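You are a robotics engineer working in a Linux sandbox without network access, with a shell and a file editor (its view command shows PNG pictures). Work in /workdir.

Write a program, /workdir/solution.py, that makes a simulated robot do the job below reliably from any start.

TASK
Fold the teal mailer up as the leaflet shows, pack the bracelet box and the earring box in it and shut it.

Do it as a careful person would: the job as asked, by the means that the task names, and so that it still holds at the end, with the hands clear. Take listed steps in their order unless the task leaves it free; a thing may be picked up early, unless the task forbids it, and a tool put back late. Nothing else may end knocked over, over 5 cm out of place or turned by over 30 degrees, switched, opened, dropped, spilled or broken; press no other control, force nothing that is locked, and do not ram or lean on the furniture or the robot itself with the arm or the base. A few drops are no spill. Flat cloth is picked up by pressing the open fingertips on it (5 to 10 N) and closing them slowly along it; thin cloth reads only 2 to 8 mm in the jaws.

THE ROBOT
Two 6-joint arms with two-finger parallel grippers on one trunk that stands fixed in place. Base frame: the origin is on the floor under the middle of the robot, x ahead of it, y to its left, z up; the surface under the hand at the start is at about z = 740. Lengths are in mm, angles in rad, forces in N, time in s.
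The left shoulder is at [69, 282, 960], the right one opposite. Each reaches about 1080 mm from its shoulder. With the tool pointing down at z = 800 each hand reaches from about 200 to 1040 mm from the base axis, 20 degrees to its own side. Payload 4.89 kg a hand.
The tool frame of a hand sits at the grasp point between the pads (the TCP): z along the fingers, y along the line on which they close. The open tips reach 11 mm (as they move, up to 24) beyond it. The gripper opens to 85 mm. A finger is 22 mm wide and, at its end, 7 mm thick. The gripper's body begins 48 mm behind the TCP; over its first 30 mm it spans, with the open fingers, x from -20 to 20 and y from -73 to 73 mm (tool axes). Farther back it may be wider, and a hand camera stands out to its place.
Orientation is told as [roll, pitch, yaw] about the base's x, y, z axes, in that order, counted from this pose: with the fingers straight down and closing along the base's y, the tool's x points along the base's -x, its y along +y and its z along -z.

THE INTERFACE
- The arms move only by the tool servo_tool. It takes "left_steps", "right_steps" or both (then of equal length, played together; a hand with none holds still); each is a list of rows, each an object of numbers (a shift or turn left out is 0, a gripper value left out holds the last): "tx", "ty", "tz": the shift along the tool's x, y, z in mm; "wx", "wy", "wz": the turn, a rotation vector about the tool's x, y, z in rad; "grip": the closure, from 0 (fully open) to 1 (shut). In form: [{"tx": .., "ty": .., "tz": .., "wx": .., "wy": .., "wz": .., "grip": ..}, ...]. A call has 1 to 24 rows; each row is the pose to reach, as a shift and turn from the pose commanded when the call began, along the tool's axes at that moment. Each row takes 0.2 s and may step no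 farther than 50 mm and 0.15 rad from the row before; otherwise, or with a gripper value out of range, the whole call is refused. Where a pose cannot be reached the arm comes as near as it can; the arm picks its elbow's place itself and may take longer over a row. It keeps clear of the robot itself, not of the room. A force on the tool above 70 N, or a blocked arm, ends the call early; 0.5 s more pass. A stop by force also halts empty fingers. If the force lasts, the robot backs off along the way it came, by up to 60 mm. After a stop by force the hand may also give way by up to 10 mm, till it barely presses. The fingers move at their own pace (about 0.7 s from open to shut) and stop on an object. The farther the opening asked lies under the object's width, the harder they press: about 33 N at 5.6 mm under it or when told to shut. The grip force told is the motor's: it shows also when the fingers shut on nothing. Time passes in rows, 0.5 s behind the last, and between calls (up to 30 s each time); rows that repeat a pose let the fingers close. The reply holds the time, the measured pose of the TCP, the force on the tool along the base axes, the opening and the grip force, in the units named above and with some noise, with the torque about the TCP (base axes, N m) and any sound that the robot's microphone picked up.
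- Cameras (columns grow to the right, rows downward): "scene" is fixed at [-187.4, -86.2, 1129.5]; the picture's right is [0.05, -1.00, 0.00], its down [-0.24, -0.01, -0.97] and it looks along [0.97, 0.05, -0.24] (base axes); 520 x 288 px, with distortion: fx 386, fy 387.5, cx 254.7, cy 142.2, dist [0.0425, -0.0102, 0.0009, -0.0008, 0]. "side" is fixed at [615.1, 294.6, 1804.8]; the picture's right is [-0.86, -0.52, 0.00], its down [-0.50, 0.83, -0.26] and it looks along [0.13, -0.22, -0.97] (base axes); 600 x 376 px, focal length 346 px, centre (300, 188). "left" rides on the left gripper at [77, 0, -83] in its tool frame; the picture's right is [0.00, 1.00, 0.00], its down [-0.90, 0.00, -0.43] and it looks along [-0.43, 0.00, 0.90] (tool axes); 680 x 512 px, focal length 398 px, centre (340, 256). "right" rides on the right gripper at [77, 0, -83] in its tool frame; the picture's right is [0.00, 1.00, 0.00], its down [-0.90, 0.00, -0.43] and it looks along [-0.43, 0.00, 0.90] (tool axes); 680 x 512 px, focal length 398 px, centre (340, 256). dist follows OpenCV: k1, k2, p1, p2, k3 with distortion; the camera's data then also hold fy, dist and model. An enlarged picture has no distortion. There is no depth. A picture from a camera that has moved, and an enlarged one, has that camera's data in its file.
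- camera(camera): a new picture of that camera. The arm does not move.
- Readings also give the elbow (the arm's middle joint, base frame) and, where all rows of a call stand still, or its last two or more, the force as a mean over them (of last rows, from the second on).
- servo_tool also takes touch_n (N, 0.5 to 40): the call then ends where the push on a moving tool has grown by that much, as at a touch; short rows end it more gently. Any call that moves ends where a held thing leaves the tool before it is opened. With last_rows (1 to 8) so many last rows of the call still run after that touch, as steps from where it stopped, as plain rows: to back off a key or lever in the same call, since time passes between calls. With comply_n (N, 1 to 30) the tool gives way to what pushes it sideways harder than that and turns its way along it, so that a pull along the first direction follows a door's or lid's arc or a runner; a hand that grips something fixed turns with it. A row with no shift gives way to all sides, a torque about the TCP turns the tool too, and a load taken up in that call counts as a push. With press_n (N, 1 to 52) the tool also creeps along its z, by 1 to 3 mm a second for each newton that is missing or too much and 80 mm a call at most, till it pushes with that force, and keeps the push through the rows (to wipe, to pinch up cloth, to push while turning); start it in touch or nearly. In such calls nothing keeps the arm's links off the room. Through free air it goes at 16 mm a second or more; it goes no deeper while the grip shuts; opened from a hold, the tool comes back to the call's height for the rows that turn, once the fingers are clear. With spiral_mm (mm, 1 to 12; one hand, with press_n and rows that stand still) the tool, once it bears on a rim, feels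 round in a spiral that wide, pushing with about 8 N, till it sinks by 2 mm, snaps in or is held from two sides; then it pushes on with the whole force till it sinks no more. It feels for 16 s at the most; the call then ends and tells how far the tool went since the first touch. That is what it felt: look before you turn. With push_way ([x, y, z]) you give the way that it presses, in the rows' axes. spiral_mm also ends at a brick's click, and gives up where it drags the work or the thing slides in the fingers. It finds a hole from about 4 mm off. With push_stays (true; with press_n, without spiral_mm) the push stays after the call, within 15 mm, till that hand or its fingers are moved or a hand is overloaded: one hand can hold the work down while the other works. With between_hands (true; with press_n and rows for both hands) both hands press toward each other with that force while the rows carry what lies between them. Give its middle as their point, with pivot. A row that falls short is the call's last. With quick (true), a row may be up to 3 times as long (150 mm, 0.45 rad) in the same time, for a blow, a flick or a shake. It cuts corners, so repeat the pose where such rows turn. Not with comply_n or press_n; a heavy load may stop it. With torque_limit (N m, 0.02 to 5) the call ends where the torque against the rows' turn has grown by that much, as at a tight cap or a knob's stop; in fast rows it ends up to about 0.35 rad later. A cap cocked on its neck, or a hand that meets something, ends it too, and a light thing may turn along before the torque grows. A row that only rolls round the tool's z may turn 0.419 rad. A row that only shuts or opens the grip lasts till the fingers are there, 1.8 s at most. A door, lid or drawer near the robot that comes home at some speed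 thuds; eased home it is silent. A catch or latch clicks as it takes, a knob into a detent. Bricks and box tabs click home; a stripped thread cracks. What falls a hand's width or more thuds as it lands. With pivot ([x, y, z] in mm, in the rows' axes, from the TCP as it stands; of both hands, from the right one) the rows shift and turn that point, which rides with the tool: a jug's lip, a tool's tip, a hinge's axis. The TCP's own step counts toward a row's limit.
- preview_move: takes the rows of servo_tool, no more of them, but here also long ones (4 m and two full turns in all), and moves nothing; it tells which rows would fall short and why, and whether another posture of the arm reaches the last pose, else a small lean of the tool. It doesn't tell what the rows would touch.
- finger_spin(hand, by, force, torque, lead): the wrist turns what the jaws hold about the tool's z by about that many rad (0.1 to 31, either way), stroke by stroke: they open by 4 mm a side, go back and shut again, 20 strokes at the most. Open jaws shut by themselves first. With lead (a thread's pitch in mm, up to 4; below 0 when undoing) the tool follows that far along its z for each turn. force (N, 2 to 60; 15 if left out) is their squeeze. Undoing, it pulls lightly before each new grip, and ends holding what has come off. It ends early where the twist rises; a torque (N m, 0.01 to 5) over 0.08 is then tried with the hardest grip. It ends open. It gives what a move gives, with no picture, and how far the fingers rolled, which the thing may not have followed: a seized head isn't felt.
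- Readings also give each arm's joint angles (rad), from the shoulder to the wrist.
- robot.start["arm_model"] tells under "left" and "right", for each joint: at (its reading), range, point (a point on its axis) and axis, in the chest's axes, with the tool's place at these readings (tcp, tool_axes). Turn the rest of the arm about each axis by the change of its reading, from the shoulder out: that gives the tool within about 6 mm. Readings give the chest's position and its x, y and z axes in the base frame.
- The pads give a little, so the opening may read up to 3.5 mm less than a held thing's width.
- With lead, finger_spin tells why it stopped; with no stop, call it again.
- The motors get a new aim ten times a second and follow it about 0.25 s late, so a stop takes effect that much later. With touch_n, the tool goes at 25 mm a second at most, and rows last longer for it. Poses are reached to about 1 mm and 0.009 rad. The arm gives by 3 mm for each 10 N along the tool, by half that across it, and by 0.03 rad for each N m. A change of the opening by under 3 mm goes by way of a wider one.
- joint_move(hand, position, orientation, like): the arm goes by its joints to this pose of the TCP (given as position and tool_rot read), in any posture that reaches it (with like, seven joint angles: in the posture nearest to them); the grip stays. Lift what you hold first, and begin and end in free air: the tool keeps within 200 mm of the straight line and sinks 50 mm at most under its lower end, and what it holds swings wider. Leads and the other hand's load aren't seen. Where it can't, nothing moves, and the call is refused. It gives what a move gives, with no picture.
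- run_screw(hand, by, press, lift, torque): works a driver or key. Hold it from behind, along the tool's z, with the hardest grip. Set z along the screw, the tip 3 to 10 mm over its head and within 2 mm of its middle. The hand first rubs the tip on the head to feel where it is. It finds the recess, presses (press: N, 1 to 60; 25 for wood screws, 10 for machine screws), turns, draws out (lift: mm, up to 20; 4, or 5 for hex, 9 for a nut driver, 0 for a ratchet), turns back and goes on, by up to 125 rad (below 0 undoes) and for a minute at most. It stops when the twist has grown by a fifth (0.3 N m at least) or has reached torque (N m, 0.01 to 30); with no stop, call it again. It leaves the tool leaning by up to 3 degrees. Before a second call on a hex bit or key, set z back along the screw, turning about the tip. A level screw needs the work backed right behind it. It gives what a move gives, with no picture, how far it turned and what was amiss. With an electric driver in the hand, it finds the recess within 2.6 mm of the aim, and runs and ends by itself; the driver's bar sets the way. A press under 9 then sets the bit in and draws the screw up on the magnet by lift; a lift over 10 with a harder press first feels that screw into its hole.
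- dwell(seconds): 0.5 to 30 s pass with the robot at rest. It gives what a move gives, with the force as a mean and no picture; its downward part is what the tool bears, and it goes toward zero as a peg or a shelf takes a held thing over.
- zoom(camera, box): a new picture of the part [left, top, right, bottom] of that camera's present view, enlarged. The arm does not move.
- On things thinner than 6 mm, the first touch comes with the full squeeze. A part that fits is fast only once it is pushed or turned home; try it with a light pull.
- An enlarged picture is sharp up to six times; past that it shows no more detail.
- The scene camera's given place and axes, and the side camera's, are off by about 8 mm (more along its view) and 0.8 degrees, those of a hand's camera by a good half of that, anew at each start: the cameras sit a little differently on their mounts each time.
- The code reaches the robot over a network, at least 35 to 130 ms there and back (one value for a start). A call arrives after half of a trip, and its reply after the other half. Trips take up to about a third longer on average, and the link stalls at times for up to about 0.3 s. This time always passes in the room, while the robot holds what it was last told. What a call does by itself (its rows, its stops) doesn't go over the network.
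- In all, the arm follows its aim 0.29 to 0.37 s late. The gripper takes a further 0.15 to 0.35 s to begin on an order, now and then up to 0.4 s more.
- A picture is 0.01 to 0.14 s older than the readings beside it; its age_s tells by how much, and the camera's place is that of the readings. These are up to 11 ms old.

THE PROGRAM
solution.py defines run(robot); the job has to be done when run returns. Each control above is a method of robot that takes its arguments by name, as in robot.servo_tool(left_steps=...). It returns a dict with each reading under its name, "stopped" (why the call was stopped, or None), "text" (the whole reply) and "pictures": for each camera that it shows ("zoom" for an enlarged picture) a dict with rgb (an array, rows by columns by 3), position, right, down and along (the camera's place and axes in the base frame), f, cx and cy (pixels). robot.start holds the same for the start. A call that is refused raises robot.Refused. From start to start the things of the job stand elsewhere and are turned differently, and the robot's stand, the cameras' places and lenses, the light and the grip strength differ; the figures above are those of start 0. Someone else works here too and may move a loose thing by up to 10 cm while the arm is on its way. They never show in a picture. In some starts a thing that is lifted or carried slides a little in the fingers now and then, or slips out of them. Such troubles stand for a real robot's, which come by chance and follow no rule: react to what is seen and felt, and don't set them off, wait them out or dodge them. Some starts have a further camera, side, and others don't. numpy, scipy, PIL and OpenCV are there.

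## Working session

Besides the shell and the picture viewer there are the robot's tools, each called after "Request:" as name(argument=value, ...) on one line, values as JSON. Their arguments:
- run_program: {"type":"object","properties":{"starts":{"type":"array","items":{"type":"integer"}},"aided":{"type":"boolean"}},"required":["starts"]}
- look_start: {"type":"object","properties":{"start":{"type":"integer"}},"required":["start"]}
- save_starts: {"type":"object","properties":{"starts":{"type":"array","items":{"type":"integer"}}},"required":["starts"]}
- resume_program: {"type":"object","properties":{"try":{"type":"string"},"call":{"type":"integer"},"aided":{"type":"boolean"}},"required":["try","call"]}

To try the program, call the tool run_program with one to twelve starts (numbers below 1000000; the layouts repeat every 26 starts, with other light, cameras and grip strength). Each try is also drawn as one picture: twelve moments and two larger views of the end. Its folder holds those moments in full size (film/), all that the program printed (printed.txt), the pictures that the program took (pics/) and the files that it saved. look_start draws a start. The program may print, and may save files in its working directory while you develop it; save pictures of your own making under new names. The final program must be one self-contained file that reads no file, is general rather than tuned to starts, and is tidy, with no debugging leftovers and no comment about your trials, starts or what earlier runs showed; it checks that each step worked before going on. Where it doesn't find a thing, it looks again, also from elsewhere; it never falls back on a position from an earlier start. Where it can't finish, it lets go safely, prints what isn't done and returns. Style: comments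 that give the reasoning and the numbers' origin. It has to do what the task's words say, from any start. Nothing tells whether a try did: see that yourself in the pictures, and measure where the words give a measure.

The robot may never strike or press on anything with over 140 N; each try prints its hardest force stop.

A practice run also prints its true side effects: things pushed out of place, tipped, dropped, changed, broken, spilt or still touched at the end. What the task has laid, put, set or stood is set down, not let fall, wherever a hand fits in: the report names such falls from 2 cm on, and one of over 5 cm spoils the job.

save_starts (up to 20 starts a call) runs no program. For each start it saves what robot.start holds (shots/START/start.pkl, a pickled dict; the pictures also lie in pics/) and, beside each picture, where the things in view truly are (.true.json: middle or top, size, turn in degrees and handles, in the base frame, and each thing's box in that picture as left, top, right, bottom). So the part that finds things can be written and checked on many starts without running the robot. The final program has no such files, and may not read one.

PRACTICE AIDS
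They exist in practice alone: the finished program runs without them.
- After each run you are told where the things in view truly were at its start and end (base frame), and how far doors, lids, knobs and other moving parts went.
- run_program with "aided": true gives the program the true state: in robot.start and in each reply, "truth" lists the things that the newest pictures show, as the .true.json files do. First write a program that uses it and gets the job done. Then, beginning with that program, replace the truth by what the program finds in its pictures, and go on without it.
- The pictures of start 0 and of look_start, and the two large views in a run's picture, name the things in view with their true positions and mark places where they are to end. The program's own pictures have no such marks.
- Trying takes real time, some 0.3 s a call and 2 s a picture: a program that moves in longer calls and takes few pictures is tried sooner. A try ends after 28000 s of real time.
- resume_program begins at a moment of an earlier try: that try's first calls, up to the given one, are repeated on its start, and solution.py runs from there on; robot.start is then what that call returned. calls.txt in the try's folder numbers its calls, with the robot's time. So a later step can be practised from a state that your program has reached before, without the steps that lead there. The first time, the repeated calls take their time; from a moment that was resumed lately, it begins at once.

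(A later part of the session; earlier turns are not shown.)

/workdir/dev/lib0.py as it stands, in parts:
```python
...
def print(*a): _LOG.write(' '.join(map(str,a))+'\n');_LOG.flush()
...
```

```bash
cd /workdir; ls; ls dev; cat dev/lib0.py
```

```text
dev
pics
runs
shots
solution.py
start0
L.sh
a.png
blank.png
e1.py
e2.py
geom.py
lib0.py
m_scene0.png
m_scene1.png
m_scene2.png
m_side0.png
m_side1.png
m_side2.png
mont.py
rect.py
summ.py
top.py
import numpy as np, json, time, cv2
from scipy.spatial.transform import Rotation as Rot
np.set_printoptions(precision=1,suppress=True,linewidth=200)
_LOG=open('log.txt','w')
def print(*a): _LOG.write(' '.join(map(str,a))+'\n');_LOG.flush()
R0=np.diag([-1.,1.,-1.])
D=np.radians
def unit(v): v=np.asarray(v,float); return v/np.linalg.norm(v)
def pose(R,p):
    T=np.eye(4);T[:3,:3]=R;T[:3,3]=p;return T
def rot(axis,a): return Rot.from_rotvec(unit(axis)*a).as_matrix()
def inv(T): return pose(T[:3,:3].T,-T[:3,:3].T@T[:3,3])
def measured(r,h): return pose(Rot.from_euler('xyz',r[h+'_tool_rot']).as_matrix()@R0,r[h+'_position'])
def frame(z,x):
    z=unit(z);x=np.asarray(x,float);x=unit(x-z*(x@z));return np.c_[x,np.cross(z,x),z]
def tip(R,p,at=(0,0,24.)): return pose(R,np.asarray(p,float)-R@np.asarray(at,float))
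def between(A,B,mm=40,rad=0.13):
    w=Rot.from_matrix(A[:3,:3].T@B[:3,:3]).as_rotvec()
    n=int(max(1,np.ceil(np.linalg.norm(B[:3,3]-A[:3,3])/mm),np.ceil(np.linalg.norm(w)/rad)))
    return [pose(A[:3,:3]@Rot.from_rotvec(w*k/n).as_matrix(),A[:3,3]+(B[:3,3]-A[:3,3])*k/n) for k in range(1,n+1)]
SH={'front wall':'F','back wall':'B','lid':'lid','tuck flap':'tuck','left front ear':'LFe','right front ear':'RFe','left back ear':'LBe','right back ear':'RBe','left outer wall':'Lo','left wall top':'Lt','left inner wall':'Li','right outer wall':'Ro','right wall top':'Rt','right inner wall':'Ri','left lid wing':'Lw','right lid wing':'Rw'}
class Rig:
    def __init__(s,robot):
        s.robot=robot;s.r=robot.start
        s.cmd={h:measured(s.r,h) for h in('left','right')}
        s.M=np.eye(4)
        s.true={}
        s.note(s.r)
    def note(s,r):
        for t in r.get('truth',[]): s.true[t['name']]=t
    def trueM(s):
        t=s.true['teal mailer'];return pose(rot((0,0,1),D(t['yaw'])),[t['centre'][0],t['centre'][1],740.])
    def angles(s,r=None):
        r=r or s.r
        T={t['name']:t for t in r.get('truth',[])}
        o=' '.join(f"{v}={T['teal mailer '+k]['now']:.1f}" for k,v in SH.items() if 'teal mailer '+k in T and abs(T['teal mailer '+k]['now'])>.35)
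        if 'teal mailer' in T: m=T['teal mailer'];o+=f" | {m['centre']} {m['yaw']} t{m['tilt']}"
        return o
    def log(s,tag,hands=('left','right')):
        o=f"[{s.robot._n-1}] {tag} t={s.r['time']:.1f}"
        for h in hands:
            T=inv(s.M)@measured(s.r,h);C=inv(s.M)@s.cmd[h]
            o+=f" {h[0].upper()} tip{(T@[0,0,24,1])[:3]} e{((T-C)@[0,0,24,1])[:3]} F{s.M[:3,:3].T@s.r.get(h+'_mean force',s.r[h+'_ft_force'])} w{s.r[h+'_grip_width']}"
        if s.r['stopped']: o+=' STOP '+str(s.r['stopped'])[11:60]
        print(o,s.angles())
    def play(s,paths,grip={},**kw):
        n=max(len(p) for p in paths.values())
        for i in range(0,n,20):
            a={};last={}
            for h,p in paths.items():
                rows=[]
                for k in range(i,min(n,i+20)):
                    T=p[min(k,len(p)-1)];d=inv(s.cmd[h])@T
                    row=dict(zip(('tx','ty','tz','wx','wy','wz'),map(float,np.r_[d[:3,3],Rot.from_matrix(d[:3,:3]).as_rotvec()])))
                    if h in grip: row['grip']=float(grip[h])
                    rows.append(row);last[h]=T
                a[h+'_steps']=rows
            s.r=s.robot.servo_tool(**a,**kw);s.note(s.r)
            short=[l for l in s.r['text'].split('\n') if 'short by' in l or 'out of reach' in l]
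            if short: print('SHORT',short)
            if short or s.r['stopped'] or 'press_n' in kw or 'comply_n' in kw:
                for h in paths: s.cmd[h]=measured(s.r,h)
                if s.r['stopped']: break
            else: s.cmd.update(last)
        return s.r
    def go(s,grip={},mm=40,rad=0.13,hold=0,opts={},**targets):
        paths={}
        for h,Ts in targets.items():
            if not isinstance(Ts,list): Ts=[Ts]
            p=[s.cmd[h]]
            for T in Ts: p+=between(p[-1],s.M@T,mm,rad)
            paths[h]=p[1:]+[p[-1]]*hold
        return s.play(paths,grip,**opts)
    def here(s,h): return inv(s.M)@s.cmd[h]
    def snap(s,cam='side',p=(0,0,30),half=200):
        c=s.robot.start['pictures'].get(cam) if cam in('side','scene') else None
        if c is None:
            c=s.robot.camera(camera=cam)['pictures'][cam]
            if cam in('side','scene'): s.robot.start['pictures'][cam]=c
        q=(s.M@np.r_[p,1])[:3]-c['position'];z=q@c['along']
        u=c['cx']+c['f']*(q@c['right'])/z;v=c['cy']+c['f']*(q@c['down'])/z
        H,W=c['rgb'].shape[:2];a=c['f']*half/z;b=a*H/W
        u=np.clip(u,a,W-a);v=np.clip(v,b,H-b)
        r=s.robot.zoom(camera=cam,box=[int(u-a),int(v-b),int(u+a),int(v+b)]);s.note(r)
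        print(f'[{s.robot._n-1}] snap {cam}',s.angles(r))
        return r
def shift(T,d): return pose(T[:3,:3],T[:3,3]+np.asarray(d,float))
def loaded(T,F): return shift(T,T[:3,:3]@np.diag([.15,.15,.3])@T[:3,:3].T@np.asarray(F,float))
def way(g,h,d): return list(map(float,g.cmd[h][:3,:3].T@g.M[:3,:3]@unit(d)))
```

```bash
cd /workdir; ls runs 2>/dev/null | head -30; ls shots/11 shots/11/pics; cat dev/e2.py; cat dev/L.sh; nproc; free -m
```

```text
003_start4
004_start11
005_start11
006_start11
007_start11
008_start11
009_start11
010_start11
011_start11
012_start11
shots/11:
pics
start.pkl

shots/11/pics:
000_left.json
000_left.png
000_left.true.json
000_right.json
000_right.png
000_right.true.json
000_scene.json
000_scene.png
000_scene.true.json
000_side.json
000_side.png
000_side.true.json
def run(robot):
    g=Rig(robot);g.M=pose(rot((0,0,1),D(-88.1)),[649,-205.8,740])
    Rr=frame((0,0,-1),(0,-1,0))
    H=('right',)
    at=(-11,0,24)
    X=-40
    def P(a,r,n=0,at=at):
        a=D(a);return tip(Rr,(X,-61.5-r*np.cos(a)-n*np.sin(a),1.4+r*np.sin(a)-n*np.cos(a)),at)
    for wait in (0,0,6,12):
        g.go(right=[P(a,52,1.4) for a in np.linspace(70,134,5)],hold=3);g.log(f'to',H)
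        if wait:
            for k in range(2): g.r=robot.dwell(seconds=wait/2);g.log('dwell',H)
        g.go(right=[P(a,52,1.4) for a in np.linspace(125,62,4)]);g.log(f'off',H)
    b=(11,0,24)
    g.go(right=[P(62,85),P(110,80,0,b),P(100,50,0,b)])
    a0=g.true['teal mailer front wall']['now']
    def Q(a): return tip(Rr,(X,-61.5-62.5*np.cos(D(a))+1.4,min(45,62.5*np.sin(D(a))-3)),b) if a>90 else P(a,50,-1.4,b)
    for d in (5,10,15,25,40):
        g.go(right=Q(a0-d),mm=15,hold=4);g.log(f'rev{d}',H)
        g.go(right=P(100,50,0,b),mm=15);g.log('off',H)
#!/bin/bash
cd /workdir; date +%T; d=$(ls -d runs/* | tail -1); echo $d; cat $d/printed.txt | tail -${2:-15}; cat $d/log.txt
2
               total        used        free      shared  buff/cache   available
Mem:            3984         252        3796          13         116        3731
Swap:              0           0           0
```

View /workdir/start0/pics/000_side.png

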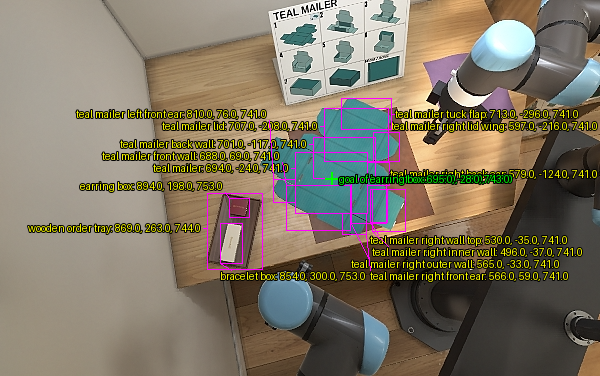

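View /workdir/dev/blank.png

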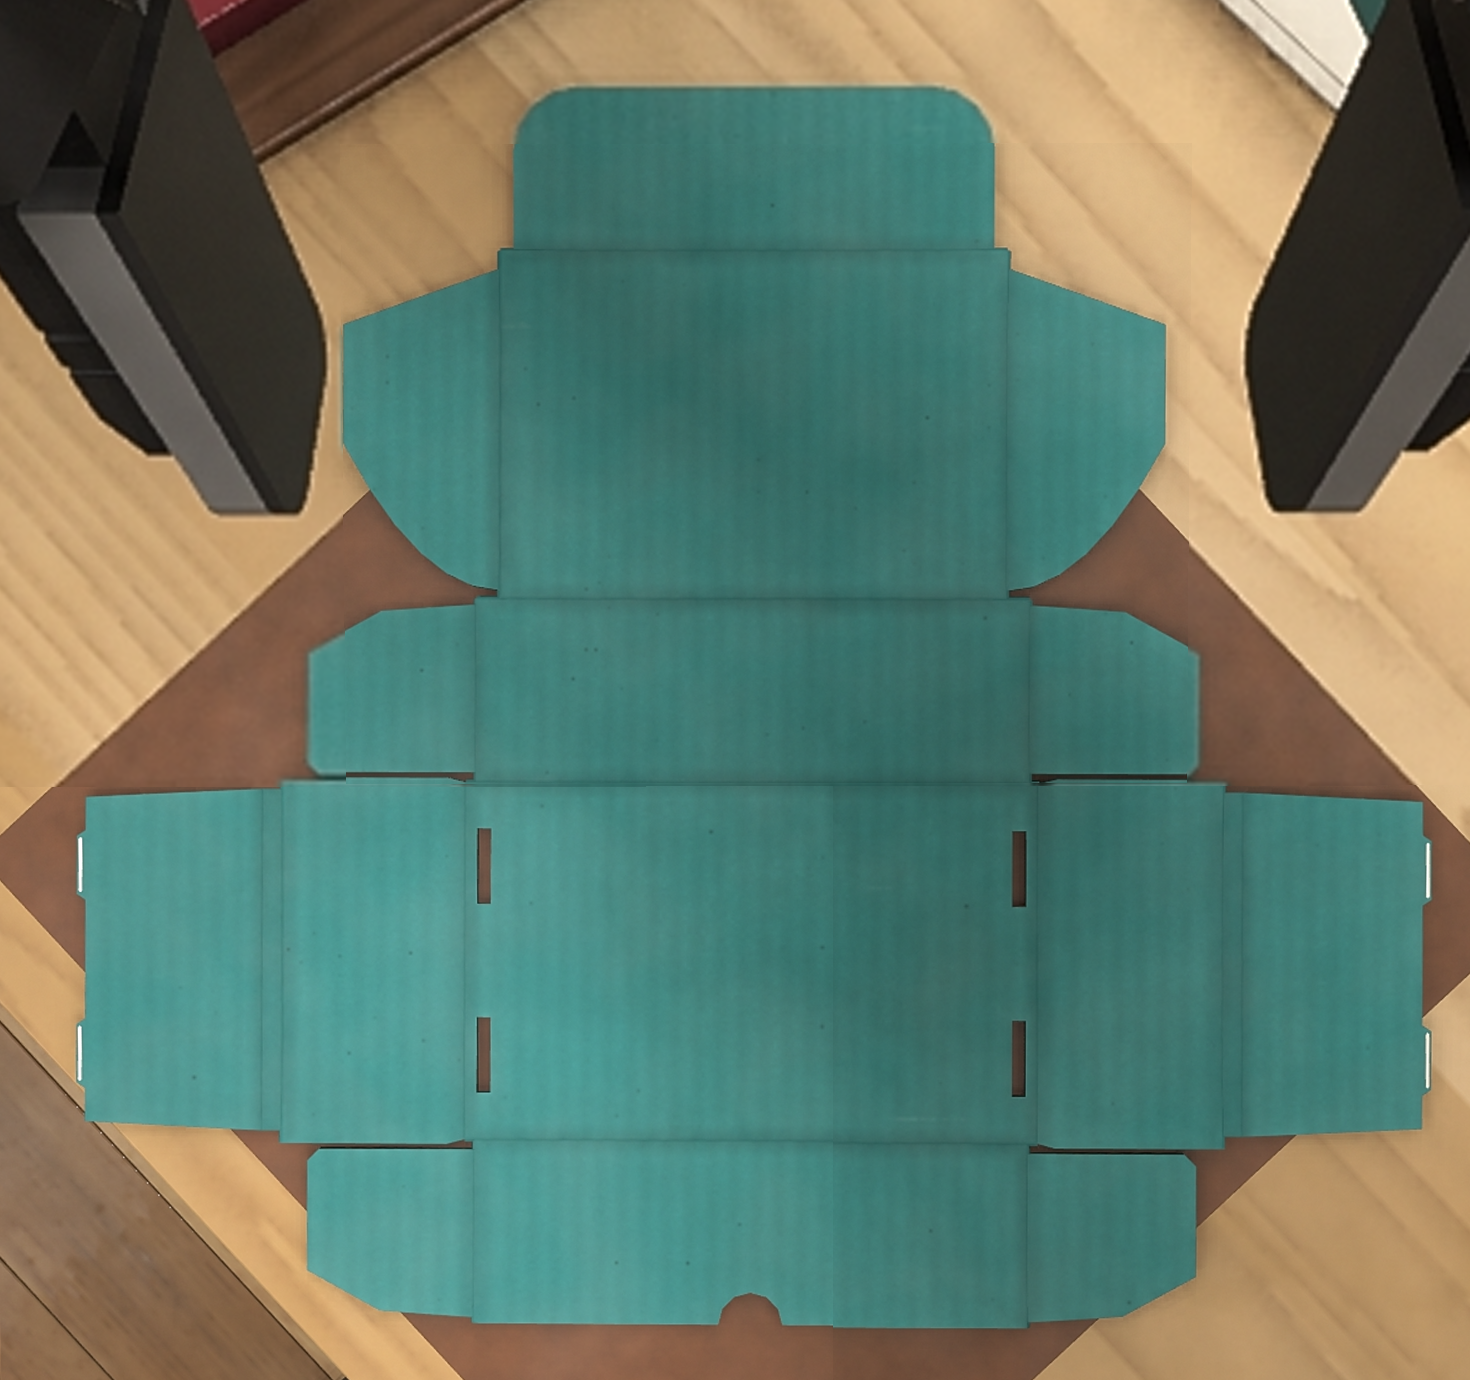

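```bash
cd /workdir; ls pics runs/0*/ | head -80; cat dev/rect.py dev/top.py dev/geom.py dev/summ.py dev/mont.py; cat shots/11/pics/000_side.true.json | head -120
```

```text
pics:

runs/003_start4/:
calls.txt
film
film.png
pics
printed.txt
solution.py

runs/004_start11/:
calls.txt
film
film.png
pics
printed.txt
solution.py

runs/005_start11/:
calls.txt
film
film.png
log.txt
pics
printed.txt
solution.py

runs/006_start11/:
calls.txt
film
film.png
log.txt
pics
printed.txt
solution.py

runs/007_start11/:
calls.txt
film
film.png
log.txt
pics
printed.txt
solution.py

runs/008_start11/:
calls.txt
film
film.png
log.txt
pics
printed.txt
solution.py

runs/009_start11/:
calls.txt
film
film.png
log.txt
pics
printed.txt
solution.py

runs/010_start11/:
calls.txt
film
film.png
log.txt
pics
printed.txt
solution.py

runs/011_start11/:
calls.txt
film
film.png
log.txt
pics
printed.txt
solution.py
import sys,json,numpy as np,cv2
def rect(f,c0,yaw,z,x0,x1,y0,y1,s):
    c=json.load(open(f[:-4]+'.json'));im=cv2.imread(f)
    X,Y=np.meshgrid(np.arange(x0,x1,1/s),np.arange(y1,y0,-1/s))
    a=np.radians(yaw)
    P=np.stack([c0[0]+X*np.cos(a)-Y*np.sin(a),c0[1]+X*np.sin(a)+Y*np.cos(a),X*0+z],-1)-c['position']
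    zz=P@c['along'];u=c['cx']+c['f']*(P@c['right'])/zz-.5;v=c['cy']+c['f']*(P@c['down'])/zz-.5
    o=cv2.remap(im,u.astype('f4'),v.astype('f4'),cv2.INTER_CUBIC)
    return o
if __name__=='__main__':
    x0,x1,y0,y1,s=-245,245,-140,320,3.
    o=None
    for n in ('002_right','003_zoom','004_zoom','005_zoom'):
        q=rect(f'runs/004_start11/pics/{n}.png',(645.5,-205.6),-88.1,742.8,x0,x1,y0,y1,s)
        if o is None:o=q
        else:
            m=cv2.erode((q.sum(2)>0).astype('u1'),np.ones((9,9)))>0;o[m]=q[m]
    cv2.imwrite('dev/blank.png',o)
import sys;sys.path.insert(0,'dev')
from rect import *
ims=[]
for s in range(26):
    sc=0.2
    o=rect(f'shots/{s}/pics/000_side.png',(0,0),-90,740,-950,950,0,1500,sc)
    def px(x,y): return (int((-y+950)*sc),int((1500-x)*sc))
    for y in(420,-420):
        cv2.circle(o,px(60,y),4,(0,0,255),-1);cv2.circle(o,px(60,y),int(915*sc),(0,0,255),1)
    cv2.putText(o,str(s),(5,20),0,.7,(0,255,255),2)
    ims.append(o)
while len(ims)%5: ims.append(ims[0]*0)
cv2.imwrite('dev/a.png',np.vstack([np.hstack(ims[i:i+5]) for i in range(0,len(ims),5)]))
import json,glob,pickle,numpy as np,collections
A=collections.defaultdict(list)
O=collections.defaultdict(list)
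for s in range(26):
    T={}
    for f in glob.glob(f'shots/{s}/pics/*.true.json'):
        for t in json.load(open(f))['things']: T[t['name']]=t
    m=T['teal mailer'];c=np.array(m['centre']);a=np.radians(m['yaw'])
    R=np.array([[np.cos(a),-np.sin(a),0],[np.sin(a),np.cos(a),0],[0,0,1]])
    for n,t in T.items():
        if 'pivot' in t and 'teal' in n:
            A[n].append(np.r_[R.T@(t['pivot']-c),R.T@(t['centre']-c),R.T@t['axis'],R.T@(t['handles'][0]-c) if 'handles' in t else [np.nan]*3])
        else: O[n].append((s,t))
np.set_printoptions(precision=1,suppress=True,linewidth=200)
for n in sorted(A): print(n,len(A[n]),np.mean(A[n],0))
for n in O: print(n,len(O[n]),O[n][0])
import json,glob,pickle,numpy as np
from PIL import Image, ImageDraw
for s in range(26):
    T={}
    for f in glob.glob(f'shots/{s}/pics/*.true.json'):
        for t in json.load(open(f))['things']: T[t['name']]=t
    d=pickle.load(open(f'shots/{s}/start.pkl','rb'))
    print(s,list(d['pictures']),d['left_position'],d['right_position'],d['chest position'])
    for n,t in T.items():
        if 'size' in t: print('    ',n,t.get('centre',t.get('top')),t['size'],t['yaw'])
for cam in ['side','scene']:
  for k in range(3):
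    ims=[Image.fromarray(pickle.load(open(f'shots/{s}/start.pkl','rb'))['pictures'][cam]['rgb']) for s in range(9*k,min(26,9*k+9))]
    w,h=ims[0].size
    M=Image.new('RGB',(3*w,3*h))
    for i,im in enumerate(ims):
        ImageDraw.Draw(im).text((5,5),str(9*k+i),fill=(255,0,0))
        M.paste(im,(i%3*w,i//3*h))
    M.save(f'dev/m_{cam}{k}.png')
import sys
from PIL import Image, ImageDraw
def mont(files,out,cols=3,scale=1.0):
    ims=[Image.open(f).convert('RGB') for f in files]
    ims=[im.resize((int(im.width*scale),int(im.height*scale)),Image.LANCZOS) for im in ims]
    w=max(i.width for i in ims);h=max(i.height for i in ims)
    M=Image.new('RGB',(cols*w,(len(ims)+cols-1)//cols*h))
    for i,im in enumerate(ims):
        ImageDraw.Draw(im).text((3,3),files[i].split('/')[-1],fill=(255,0,0))
        M.paste(im,(i%cols*w,i//cols*h))
    M.save(out)
if __name__=='__main__':
    mont(sys.argv[4:],sys.argv[1],int(sys.argv[2]),float(sys.argv[3]))
{"time_s": 0.0, "things": [{"name": "teal mailer", "centre": [645.0, -206.0, 741.0], "size": [196.0, 123.0, 3.0], "yaw": -88.0, "tilt": 0, "foot_top_z": [740.0, 743.0], "box": [319, 165, 388, 251]}, {"name": "bracelet box", "centre": [1041.0, -106.0, 753.0], "size": [110.0, 42.0, 19.0], "yaw": -57.0, "tilt": 0, "foot_top_z": [744.0, 763.0], "box": [186, 165, 211, 210]}, {"name": "teal mailer inside", "top": [649.0, -205.0, 743.0], "size": [152.0, 96.0], "yaw": -88.0}, {"name": "earring box", "centre": [981.0, -14.0, 753.0], "size": [50.0, 50.0, 19.0], "yaw": -147.0, "tilt": 0, "foot_top_z": [744.0, 763.0], "box": [194, 217, 217, 241]}, {"name": "teal mailer left inner wall", "centre": [639.0, -7.0, 741.0], "handles": [[638.0, 17.0, 741.0]], "moves": "turns", "axis": [1.0, 0.03, 0.0], "pivot": [640.0, -38.0, 741.0], "now": 0.0, "shut_open":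 [90.0, 0.0], "box": [305, 262, 355, 300]}, {"name": "teal mailer left wall top", "centre": [640.0, -41.0, 741.0], "moves": "turns", "axis": [1.0, 0.03, 0.0], "pivot": [640.0, -44.0, 741.0], "now": 0.0, "shut_open": [90.0, 0.0], "box": [312, 259, 356, 277]}, {"name": "teal mailer right front ear", "centre": [557.0, -331.0, 741.0], "handles": [[562.0, -353.0, 741.0]], "moves": "turns", "axis": [-1.0, -0.03, 0.0], "pivot": [555.0, -303.0, 741.0], "now": -0.0, "shut_open": [90.0, 0.0], "box": [389, 163, 412, 189]}, {"name": "teal mailer left front ear", "centre": [550.0, -86.0, 741.0], "handles": [[553.0, -64.0, 741.0]], "moves": "turns", "axis": [1.0, 0.03, 0.0], "pivot": [549.0, -114.0, 741.0], "now": -0.0, "shut_open": [90.0, 0.0], "box": [360, 251, 388, 278]}, {"name": "teal mailer left outer wall", "centre": [641.0, -76.0, 741.0], "moves": "turns", "axis": [1.0, 0.03, 0.0], "pivot": [642.0, -107.0, 741.0], "now": 0.0, "shut_open": [90.0, 0.0], "box": [311, 235, 365, 276]}, {"name": "teal mailer right outer wall", "centre": [649.0, -335.0, 741.0], "moves": "turns", "axis": [-1.0, -0.03, 0.0], "pivot": [648.0, -304.0, 741.0], "now": 0.0, "shut_open": [90.0, 0.0], "box": [344, 143, 395, 180]}, {"name": "teal mailer right wall top", "centre": [650.0, -370.0, 741.0], "moves": "turns", "axis": [-1.0, -0.03, 0.0], "pivot": [650.0, -367.0, 741.0], "now": 0.0, "shut_open": [90.0, 0.0], "box": [352, 142, 394, 158]}, {"name": "teal mailer right inner wall", "centre": [652.0, -405.0, 741.0], "handles": [[652.0, -428.0, 741.0]], "moves": "turns", "axis": [-1.0, -0.03, 0.0], "pivot": [651.0, -374.0, 741.0], "now": 0.0, "shut_open": [90.0, 0.0], "box": [353, 122, 400, 156]}, {"name": "teal mailer front wall", "centre": [553.0, -208.0, 741.0], "moves": "turns", "axis": [-0.03, 1.0, 0.0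], "pivot": [584.0, -208.0, 741.0], "now": 0.0, "shut_open": [90.0, 0.0], "box": [365, 182, 410, 259]}, {"name": "teal mailer left back ear", "centre": [733.0, -80.0, 741.0], "handles": [[728.0, -58.0, 741.0]], "moves": "turns", "axis": [1.0, 0.03, 0.0], "pivot": [736.0, -108.0, 741.0], "now": 0.0, "shut_open": [90.0, 0.0], "box": [294, 227, 318, 254]}, {"name": "teal mailer right back ear", "centre": [741.0, -325.0, 741.0], "handles": [[738.0, -347.0, 741.0]], "moves": "turns", "axis": [-1.0, -0.03, 0.0], "pivot": [742.0, -297.0, 741.0], "now": 0.0, "shut_open": [90.0, 0.0], "box": [322, 142, 348, 166]}, {"name": "teal mailer back wall", "centre": [738.0, -203.0, 741.0], "moves": "turns", "axis": [0.03, -1.0, 0.0], "pivot": [707.0, -204.0, 741.0], "now": -0.0, "shut_open": [90.0, 0.0], "box": [297, 159, 343, 234]}]}
```

```bash
cd /workdir; python dev/top.py; python - <<'E'
import pickle
d=pickle.load(open('shots/11/start.pkl','rb'))
print(d.keys()); print(d['arm_model'])
print({k:(v if k!='rgb' else v.shape) for k,v in d['pictures']['left'].items()})
E
ls runs/003_start4/pics runs/004_start11/pics
```

```text
dict_keys(['stopped', 'text', 'time', 'left_position', 'left_tool_rot', 'left_ft_force', 'left_torque', 'left_grip_width', 'left_gripper_force', 'left_joint angles', 'left_elbow', 'right_position', 'right_tool_rot', 'right_ft_force', 'right_torque', 'right_grip_width', 'right_gripper_force', 'right_joint angles', 'right_elbow', 'chest position', 'chest axes', 'pictures', 'arm_model'])
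{'left': {'at': [0.35727, 0.25482, 0.0, 1.6612, 1.91602, 1.5708, 0.35709], 'range': [[-2.96706, 2.96706], [-1.65806, 1.95477], [0.0, 0.0], [0.03491, 2.86234], [-1.15192, 4.76475], [-2.96706, 2.96706], [-3.05433, 3.05433]], 'point': [[60.0, 420.0, 0.0], [11.7, 290.7, 0.0], [11.7, 290.7, 0.0], [158.0, 376.0, 411.3], [503.5, 247.0, 278.5], [459.1, 128.0, 278.5], [552.8, 93.0, 178.5]], 'axis': [[0.0, 0.0, -1.0], [0.3497, 0.9369, 0.0], [0.0, 0.0, 0.0], [0.3497, 0.9369, 0.0], [-0.3497, -0.9369, 0.0], [0.9369, -0.3497, -0.0001], [0.0001, 0.0, 1.0]], 'slides': [False, False, False, False, False, False, False], 'tcp': [552.8, 93.0, 36.5], 'tool_axes': [[-1.0, 0.0002, 0.0001], [0.0002, 1.0, 0.0], [-0.0001, 0.0, -1.0]]}, 'right': {'at': [-0.11205, -0.00087, 0.0, 1.80816, 1.80746, 1.57062, -0.11188], 'range': [[-2.96706, 2.96706], [-1.65806, 1.95477], [0.0, 0.0], [0.03491, 2.86234], [-1.15192, 4.76475], [-2.96706, 2.96706], [-3.05433, 3.05433]], 'point': [[60.0, -420.0, 0.0], [75.4, -282.9, 0.0], [75.4, -282.9, 0.0], [60.4, -413.0, 425.0], [439.1, -455.6, 333.2], [453.3, -329.4, 333.2], [552.7, -340.6, 233.2]], 'axis': [[0.0, 0.0, 1.0], [0.1118, 0.9937, 0.0], [0.0, 0.0, 0.0], [0.1118, 0.9937, 0.0], [-0.1118, -0.9937, 0.0], [-0.9937, 0.1118, -0.0002], [0.0002, 0.0002, -1.0]], 'slides': [False, False, False, False, False, False, False], 'tcp': [552.7, -340.6, 91.2], 'tool_axes': [[-1.0, 0.0002, -0.0002], [0.0002, 1.0, 0.0002], [0.0002, 0.0002, -1.0]]}}
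{'position': array([ 476.1,   93.8, 1079.3]), 'right': array([ 1.e-03,  1.e+00, -5.e-04]), 'down': array([ 9.035e-01, -7.000e-04,  4.286e-01]), 'along': array([ 4.286e-01, -9.000e-04, -9.035e-01]), 'f': 398.2, 'cx': 340.0, 'cy': 256.0, 'age_s': 0.1, 'rgb': (512, 680, 3)}
runs/003_start4/pics:
000_left.json
000_left.png
000_right.json
000_right.png
000_scene.json
000_scene.png
000_side.json
000_side.png
001_zoom.json
001_zoom.png
002_zoom.json
002_zoom.png
003_zoom.json
003_zoom.png
004_zoom.json
004_zoom.png
005_zoom.json
005_zoom.png
006_zoom.json
006_zoom.png
007_zoom.json
007_zoom.png
008_zoom.json
008_zoom.png
009_zoom.json
009_zoom.png
010_zoom.json
010_zoom.png
011_zoom.json
011_zoom.png
012_zoom.json
012_zoom.png
013_zoom.json
013_zoom.png
014_zoom.json
014_zoom.png
015_zoom.json
015_zoom.png

runs/004_start11/pics:
000_left.json
000_left.png
000_right.json
000_right.png
000_scene.json
000_scene.png
000_side.json
000_side.png
002_right.json
002_right.png
003_zoom.json
003_zoom.png
004_zoom.json
004_zoom.png
005_zoom.json
005_zoom.png
018_zoom.json
018_zoom.png
020_zoom.json
020_zoom.png
```

View /workdir/dev/a.png

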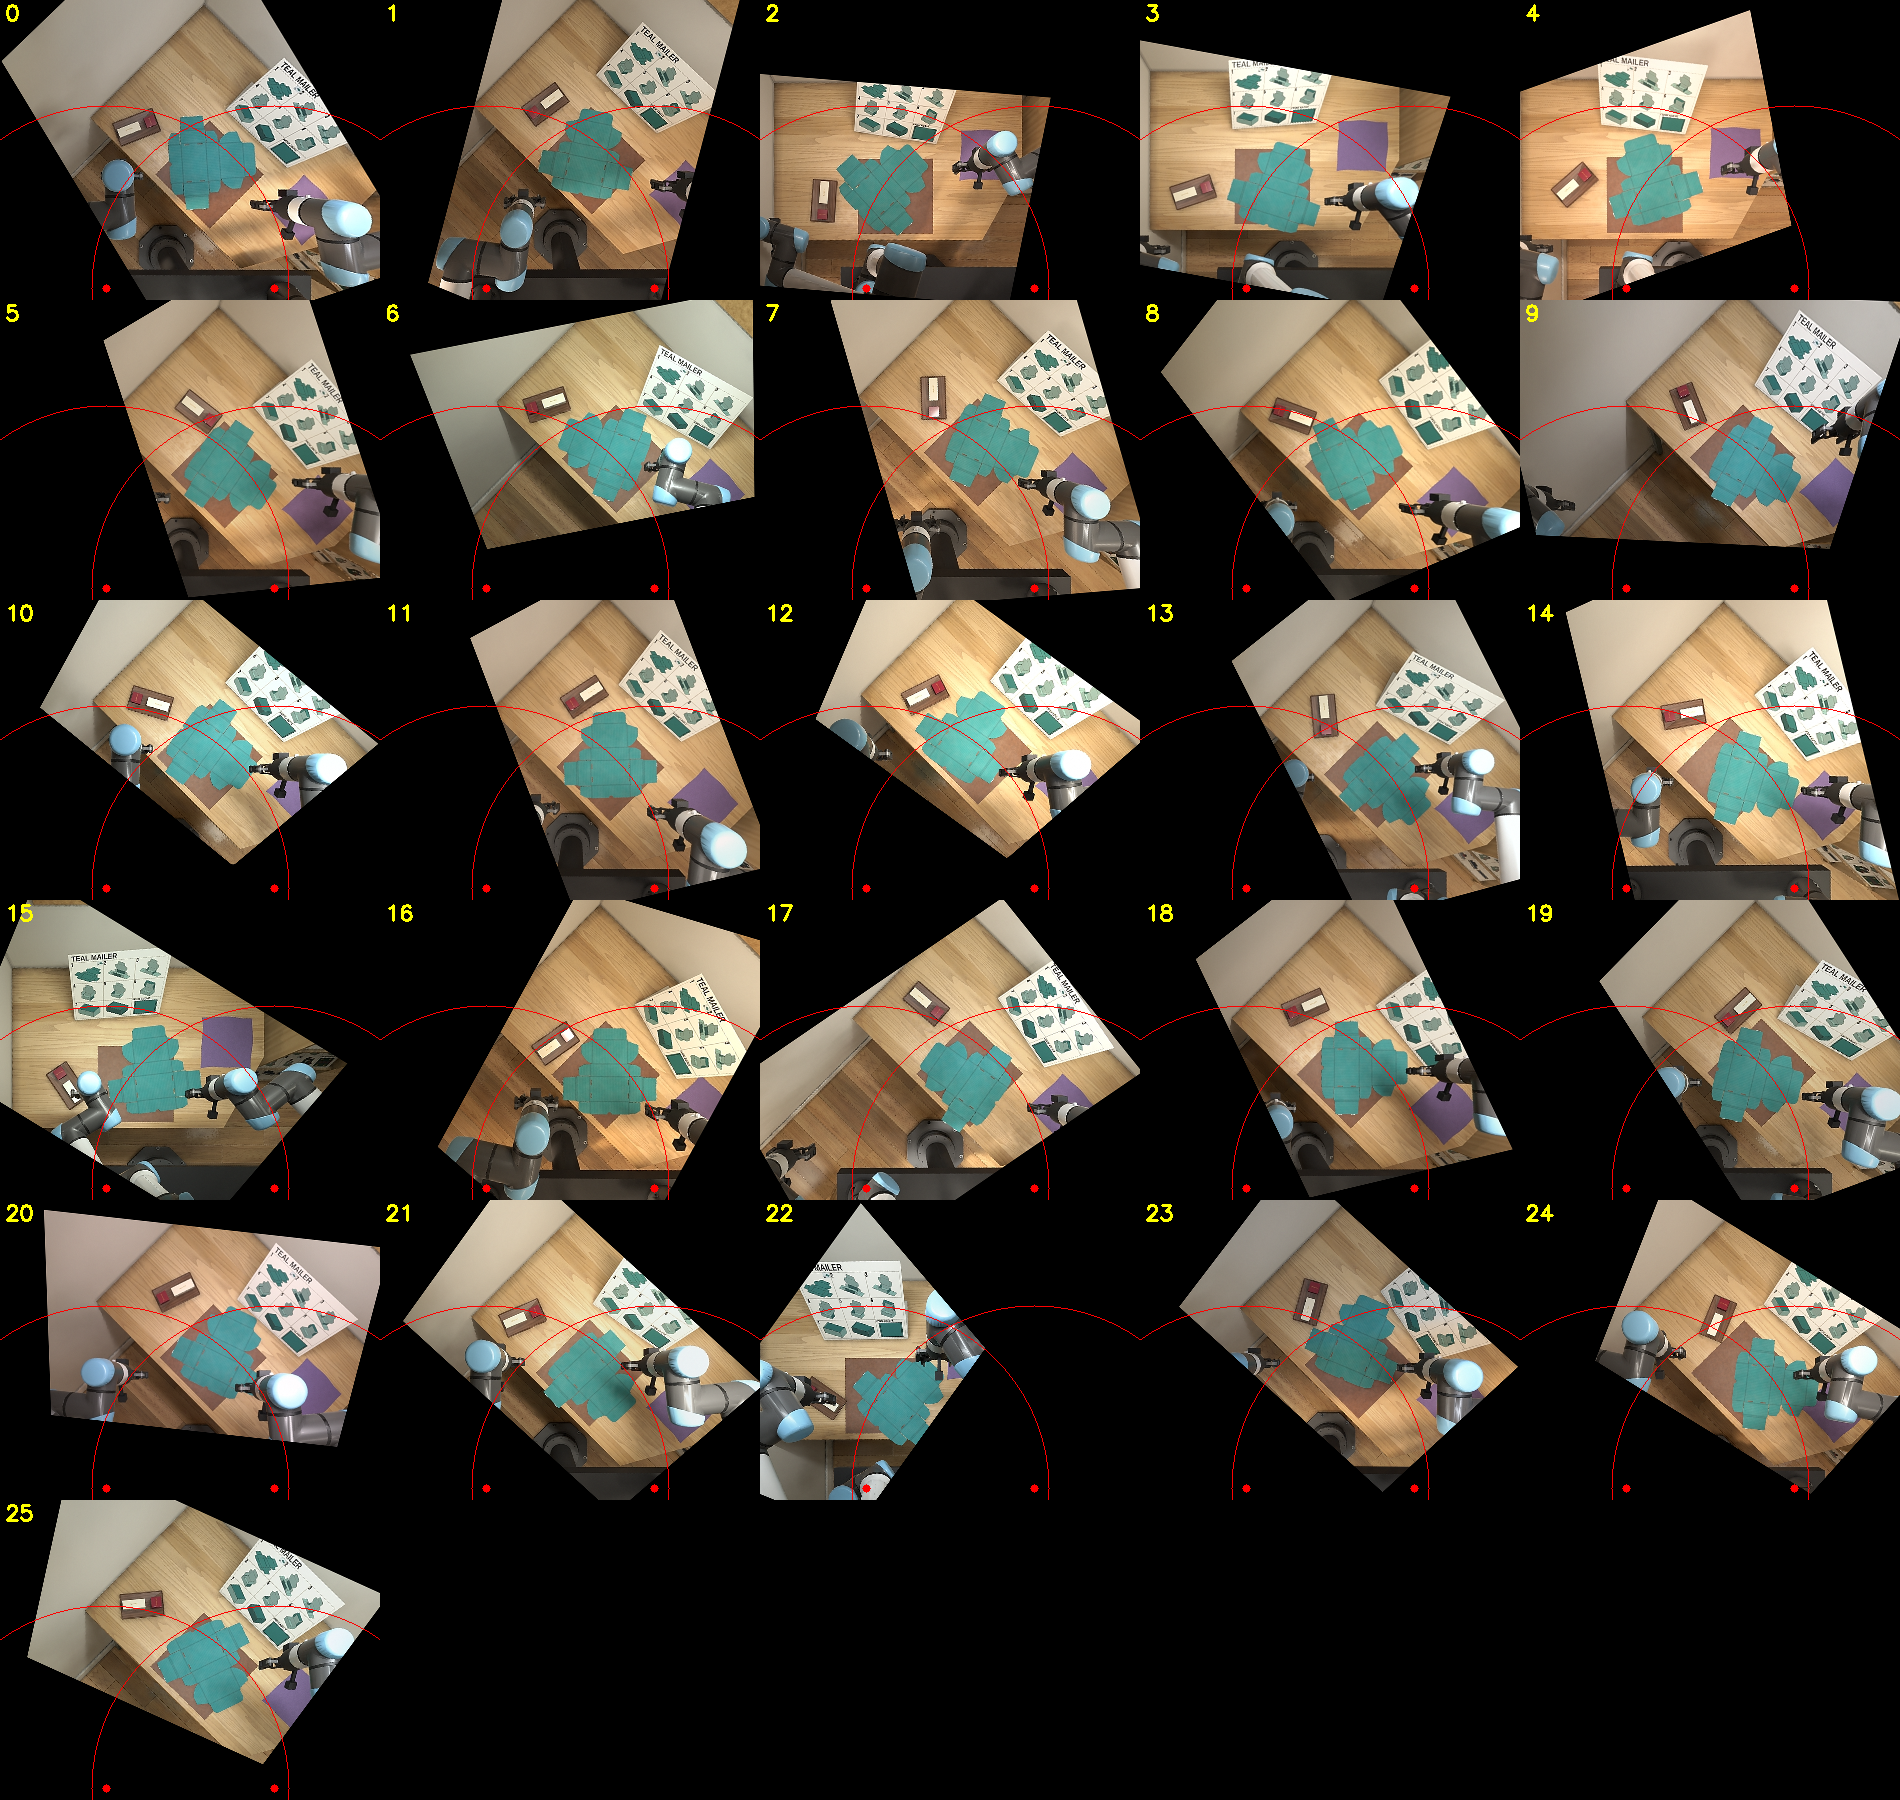

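```bash
cd /workdir; python dev/mont.py dev/a.png 4 0.55 runs/003_start4/pics/00[1-9]_zoom.png runs/003_start4/pics/01[0-2]_zoom.png; python -c "
from PIL import Image; print(Image.open('dev/a.png').size)"
```

```text
(1320, 618)
```

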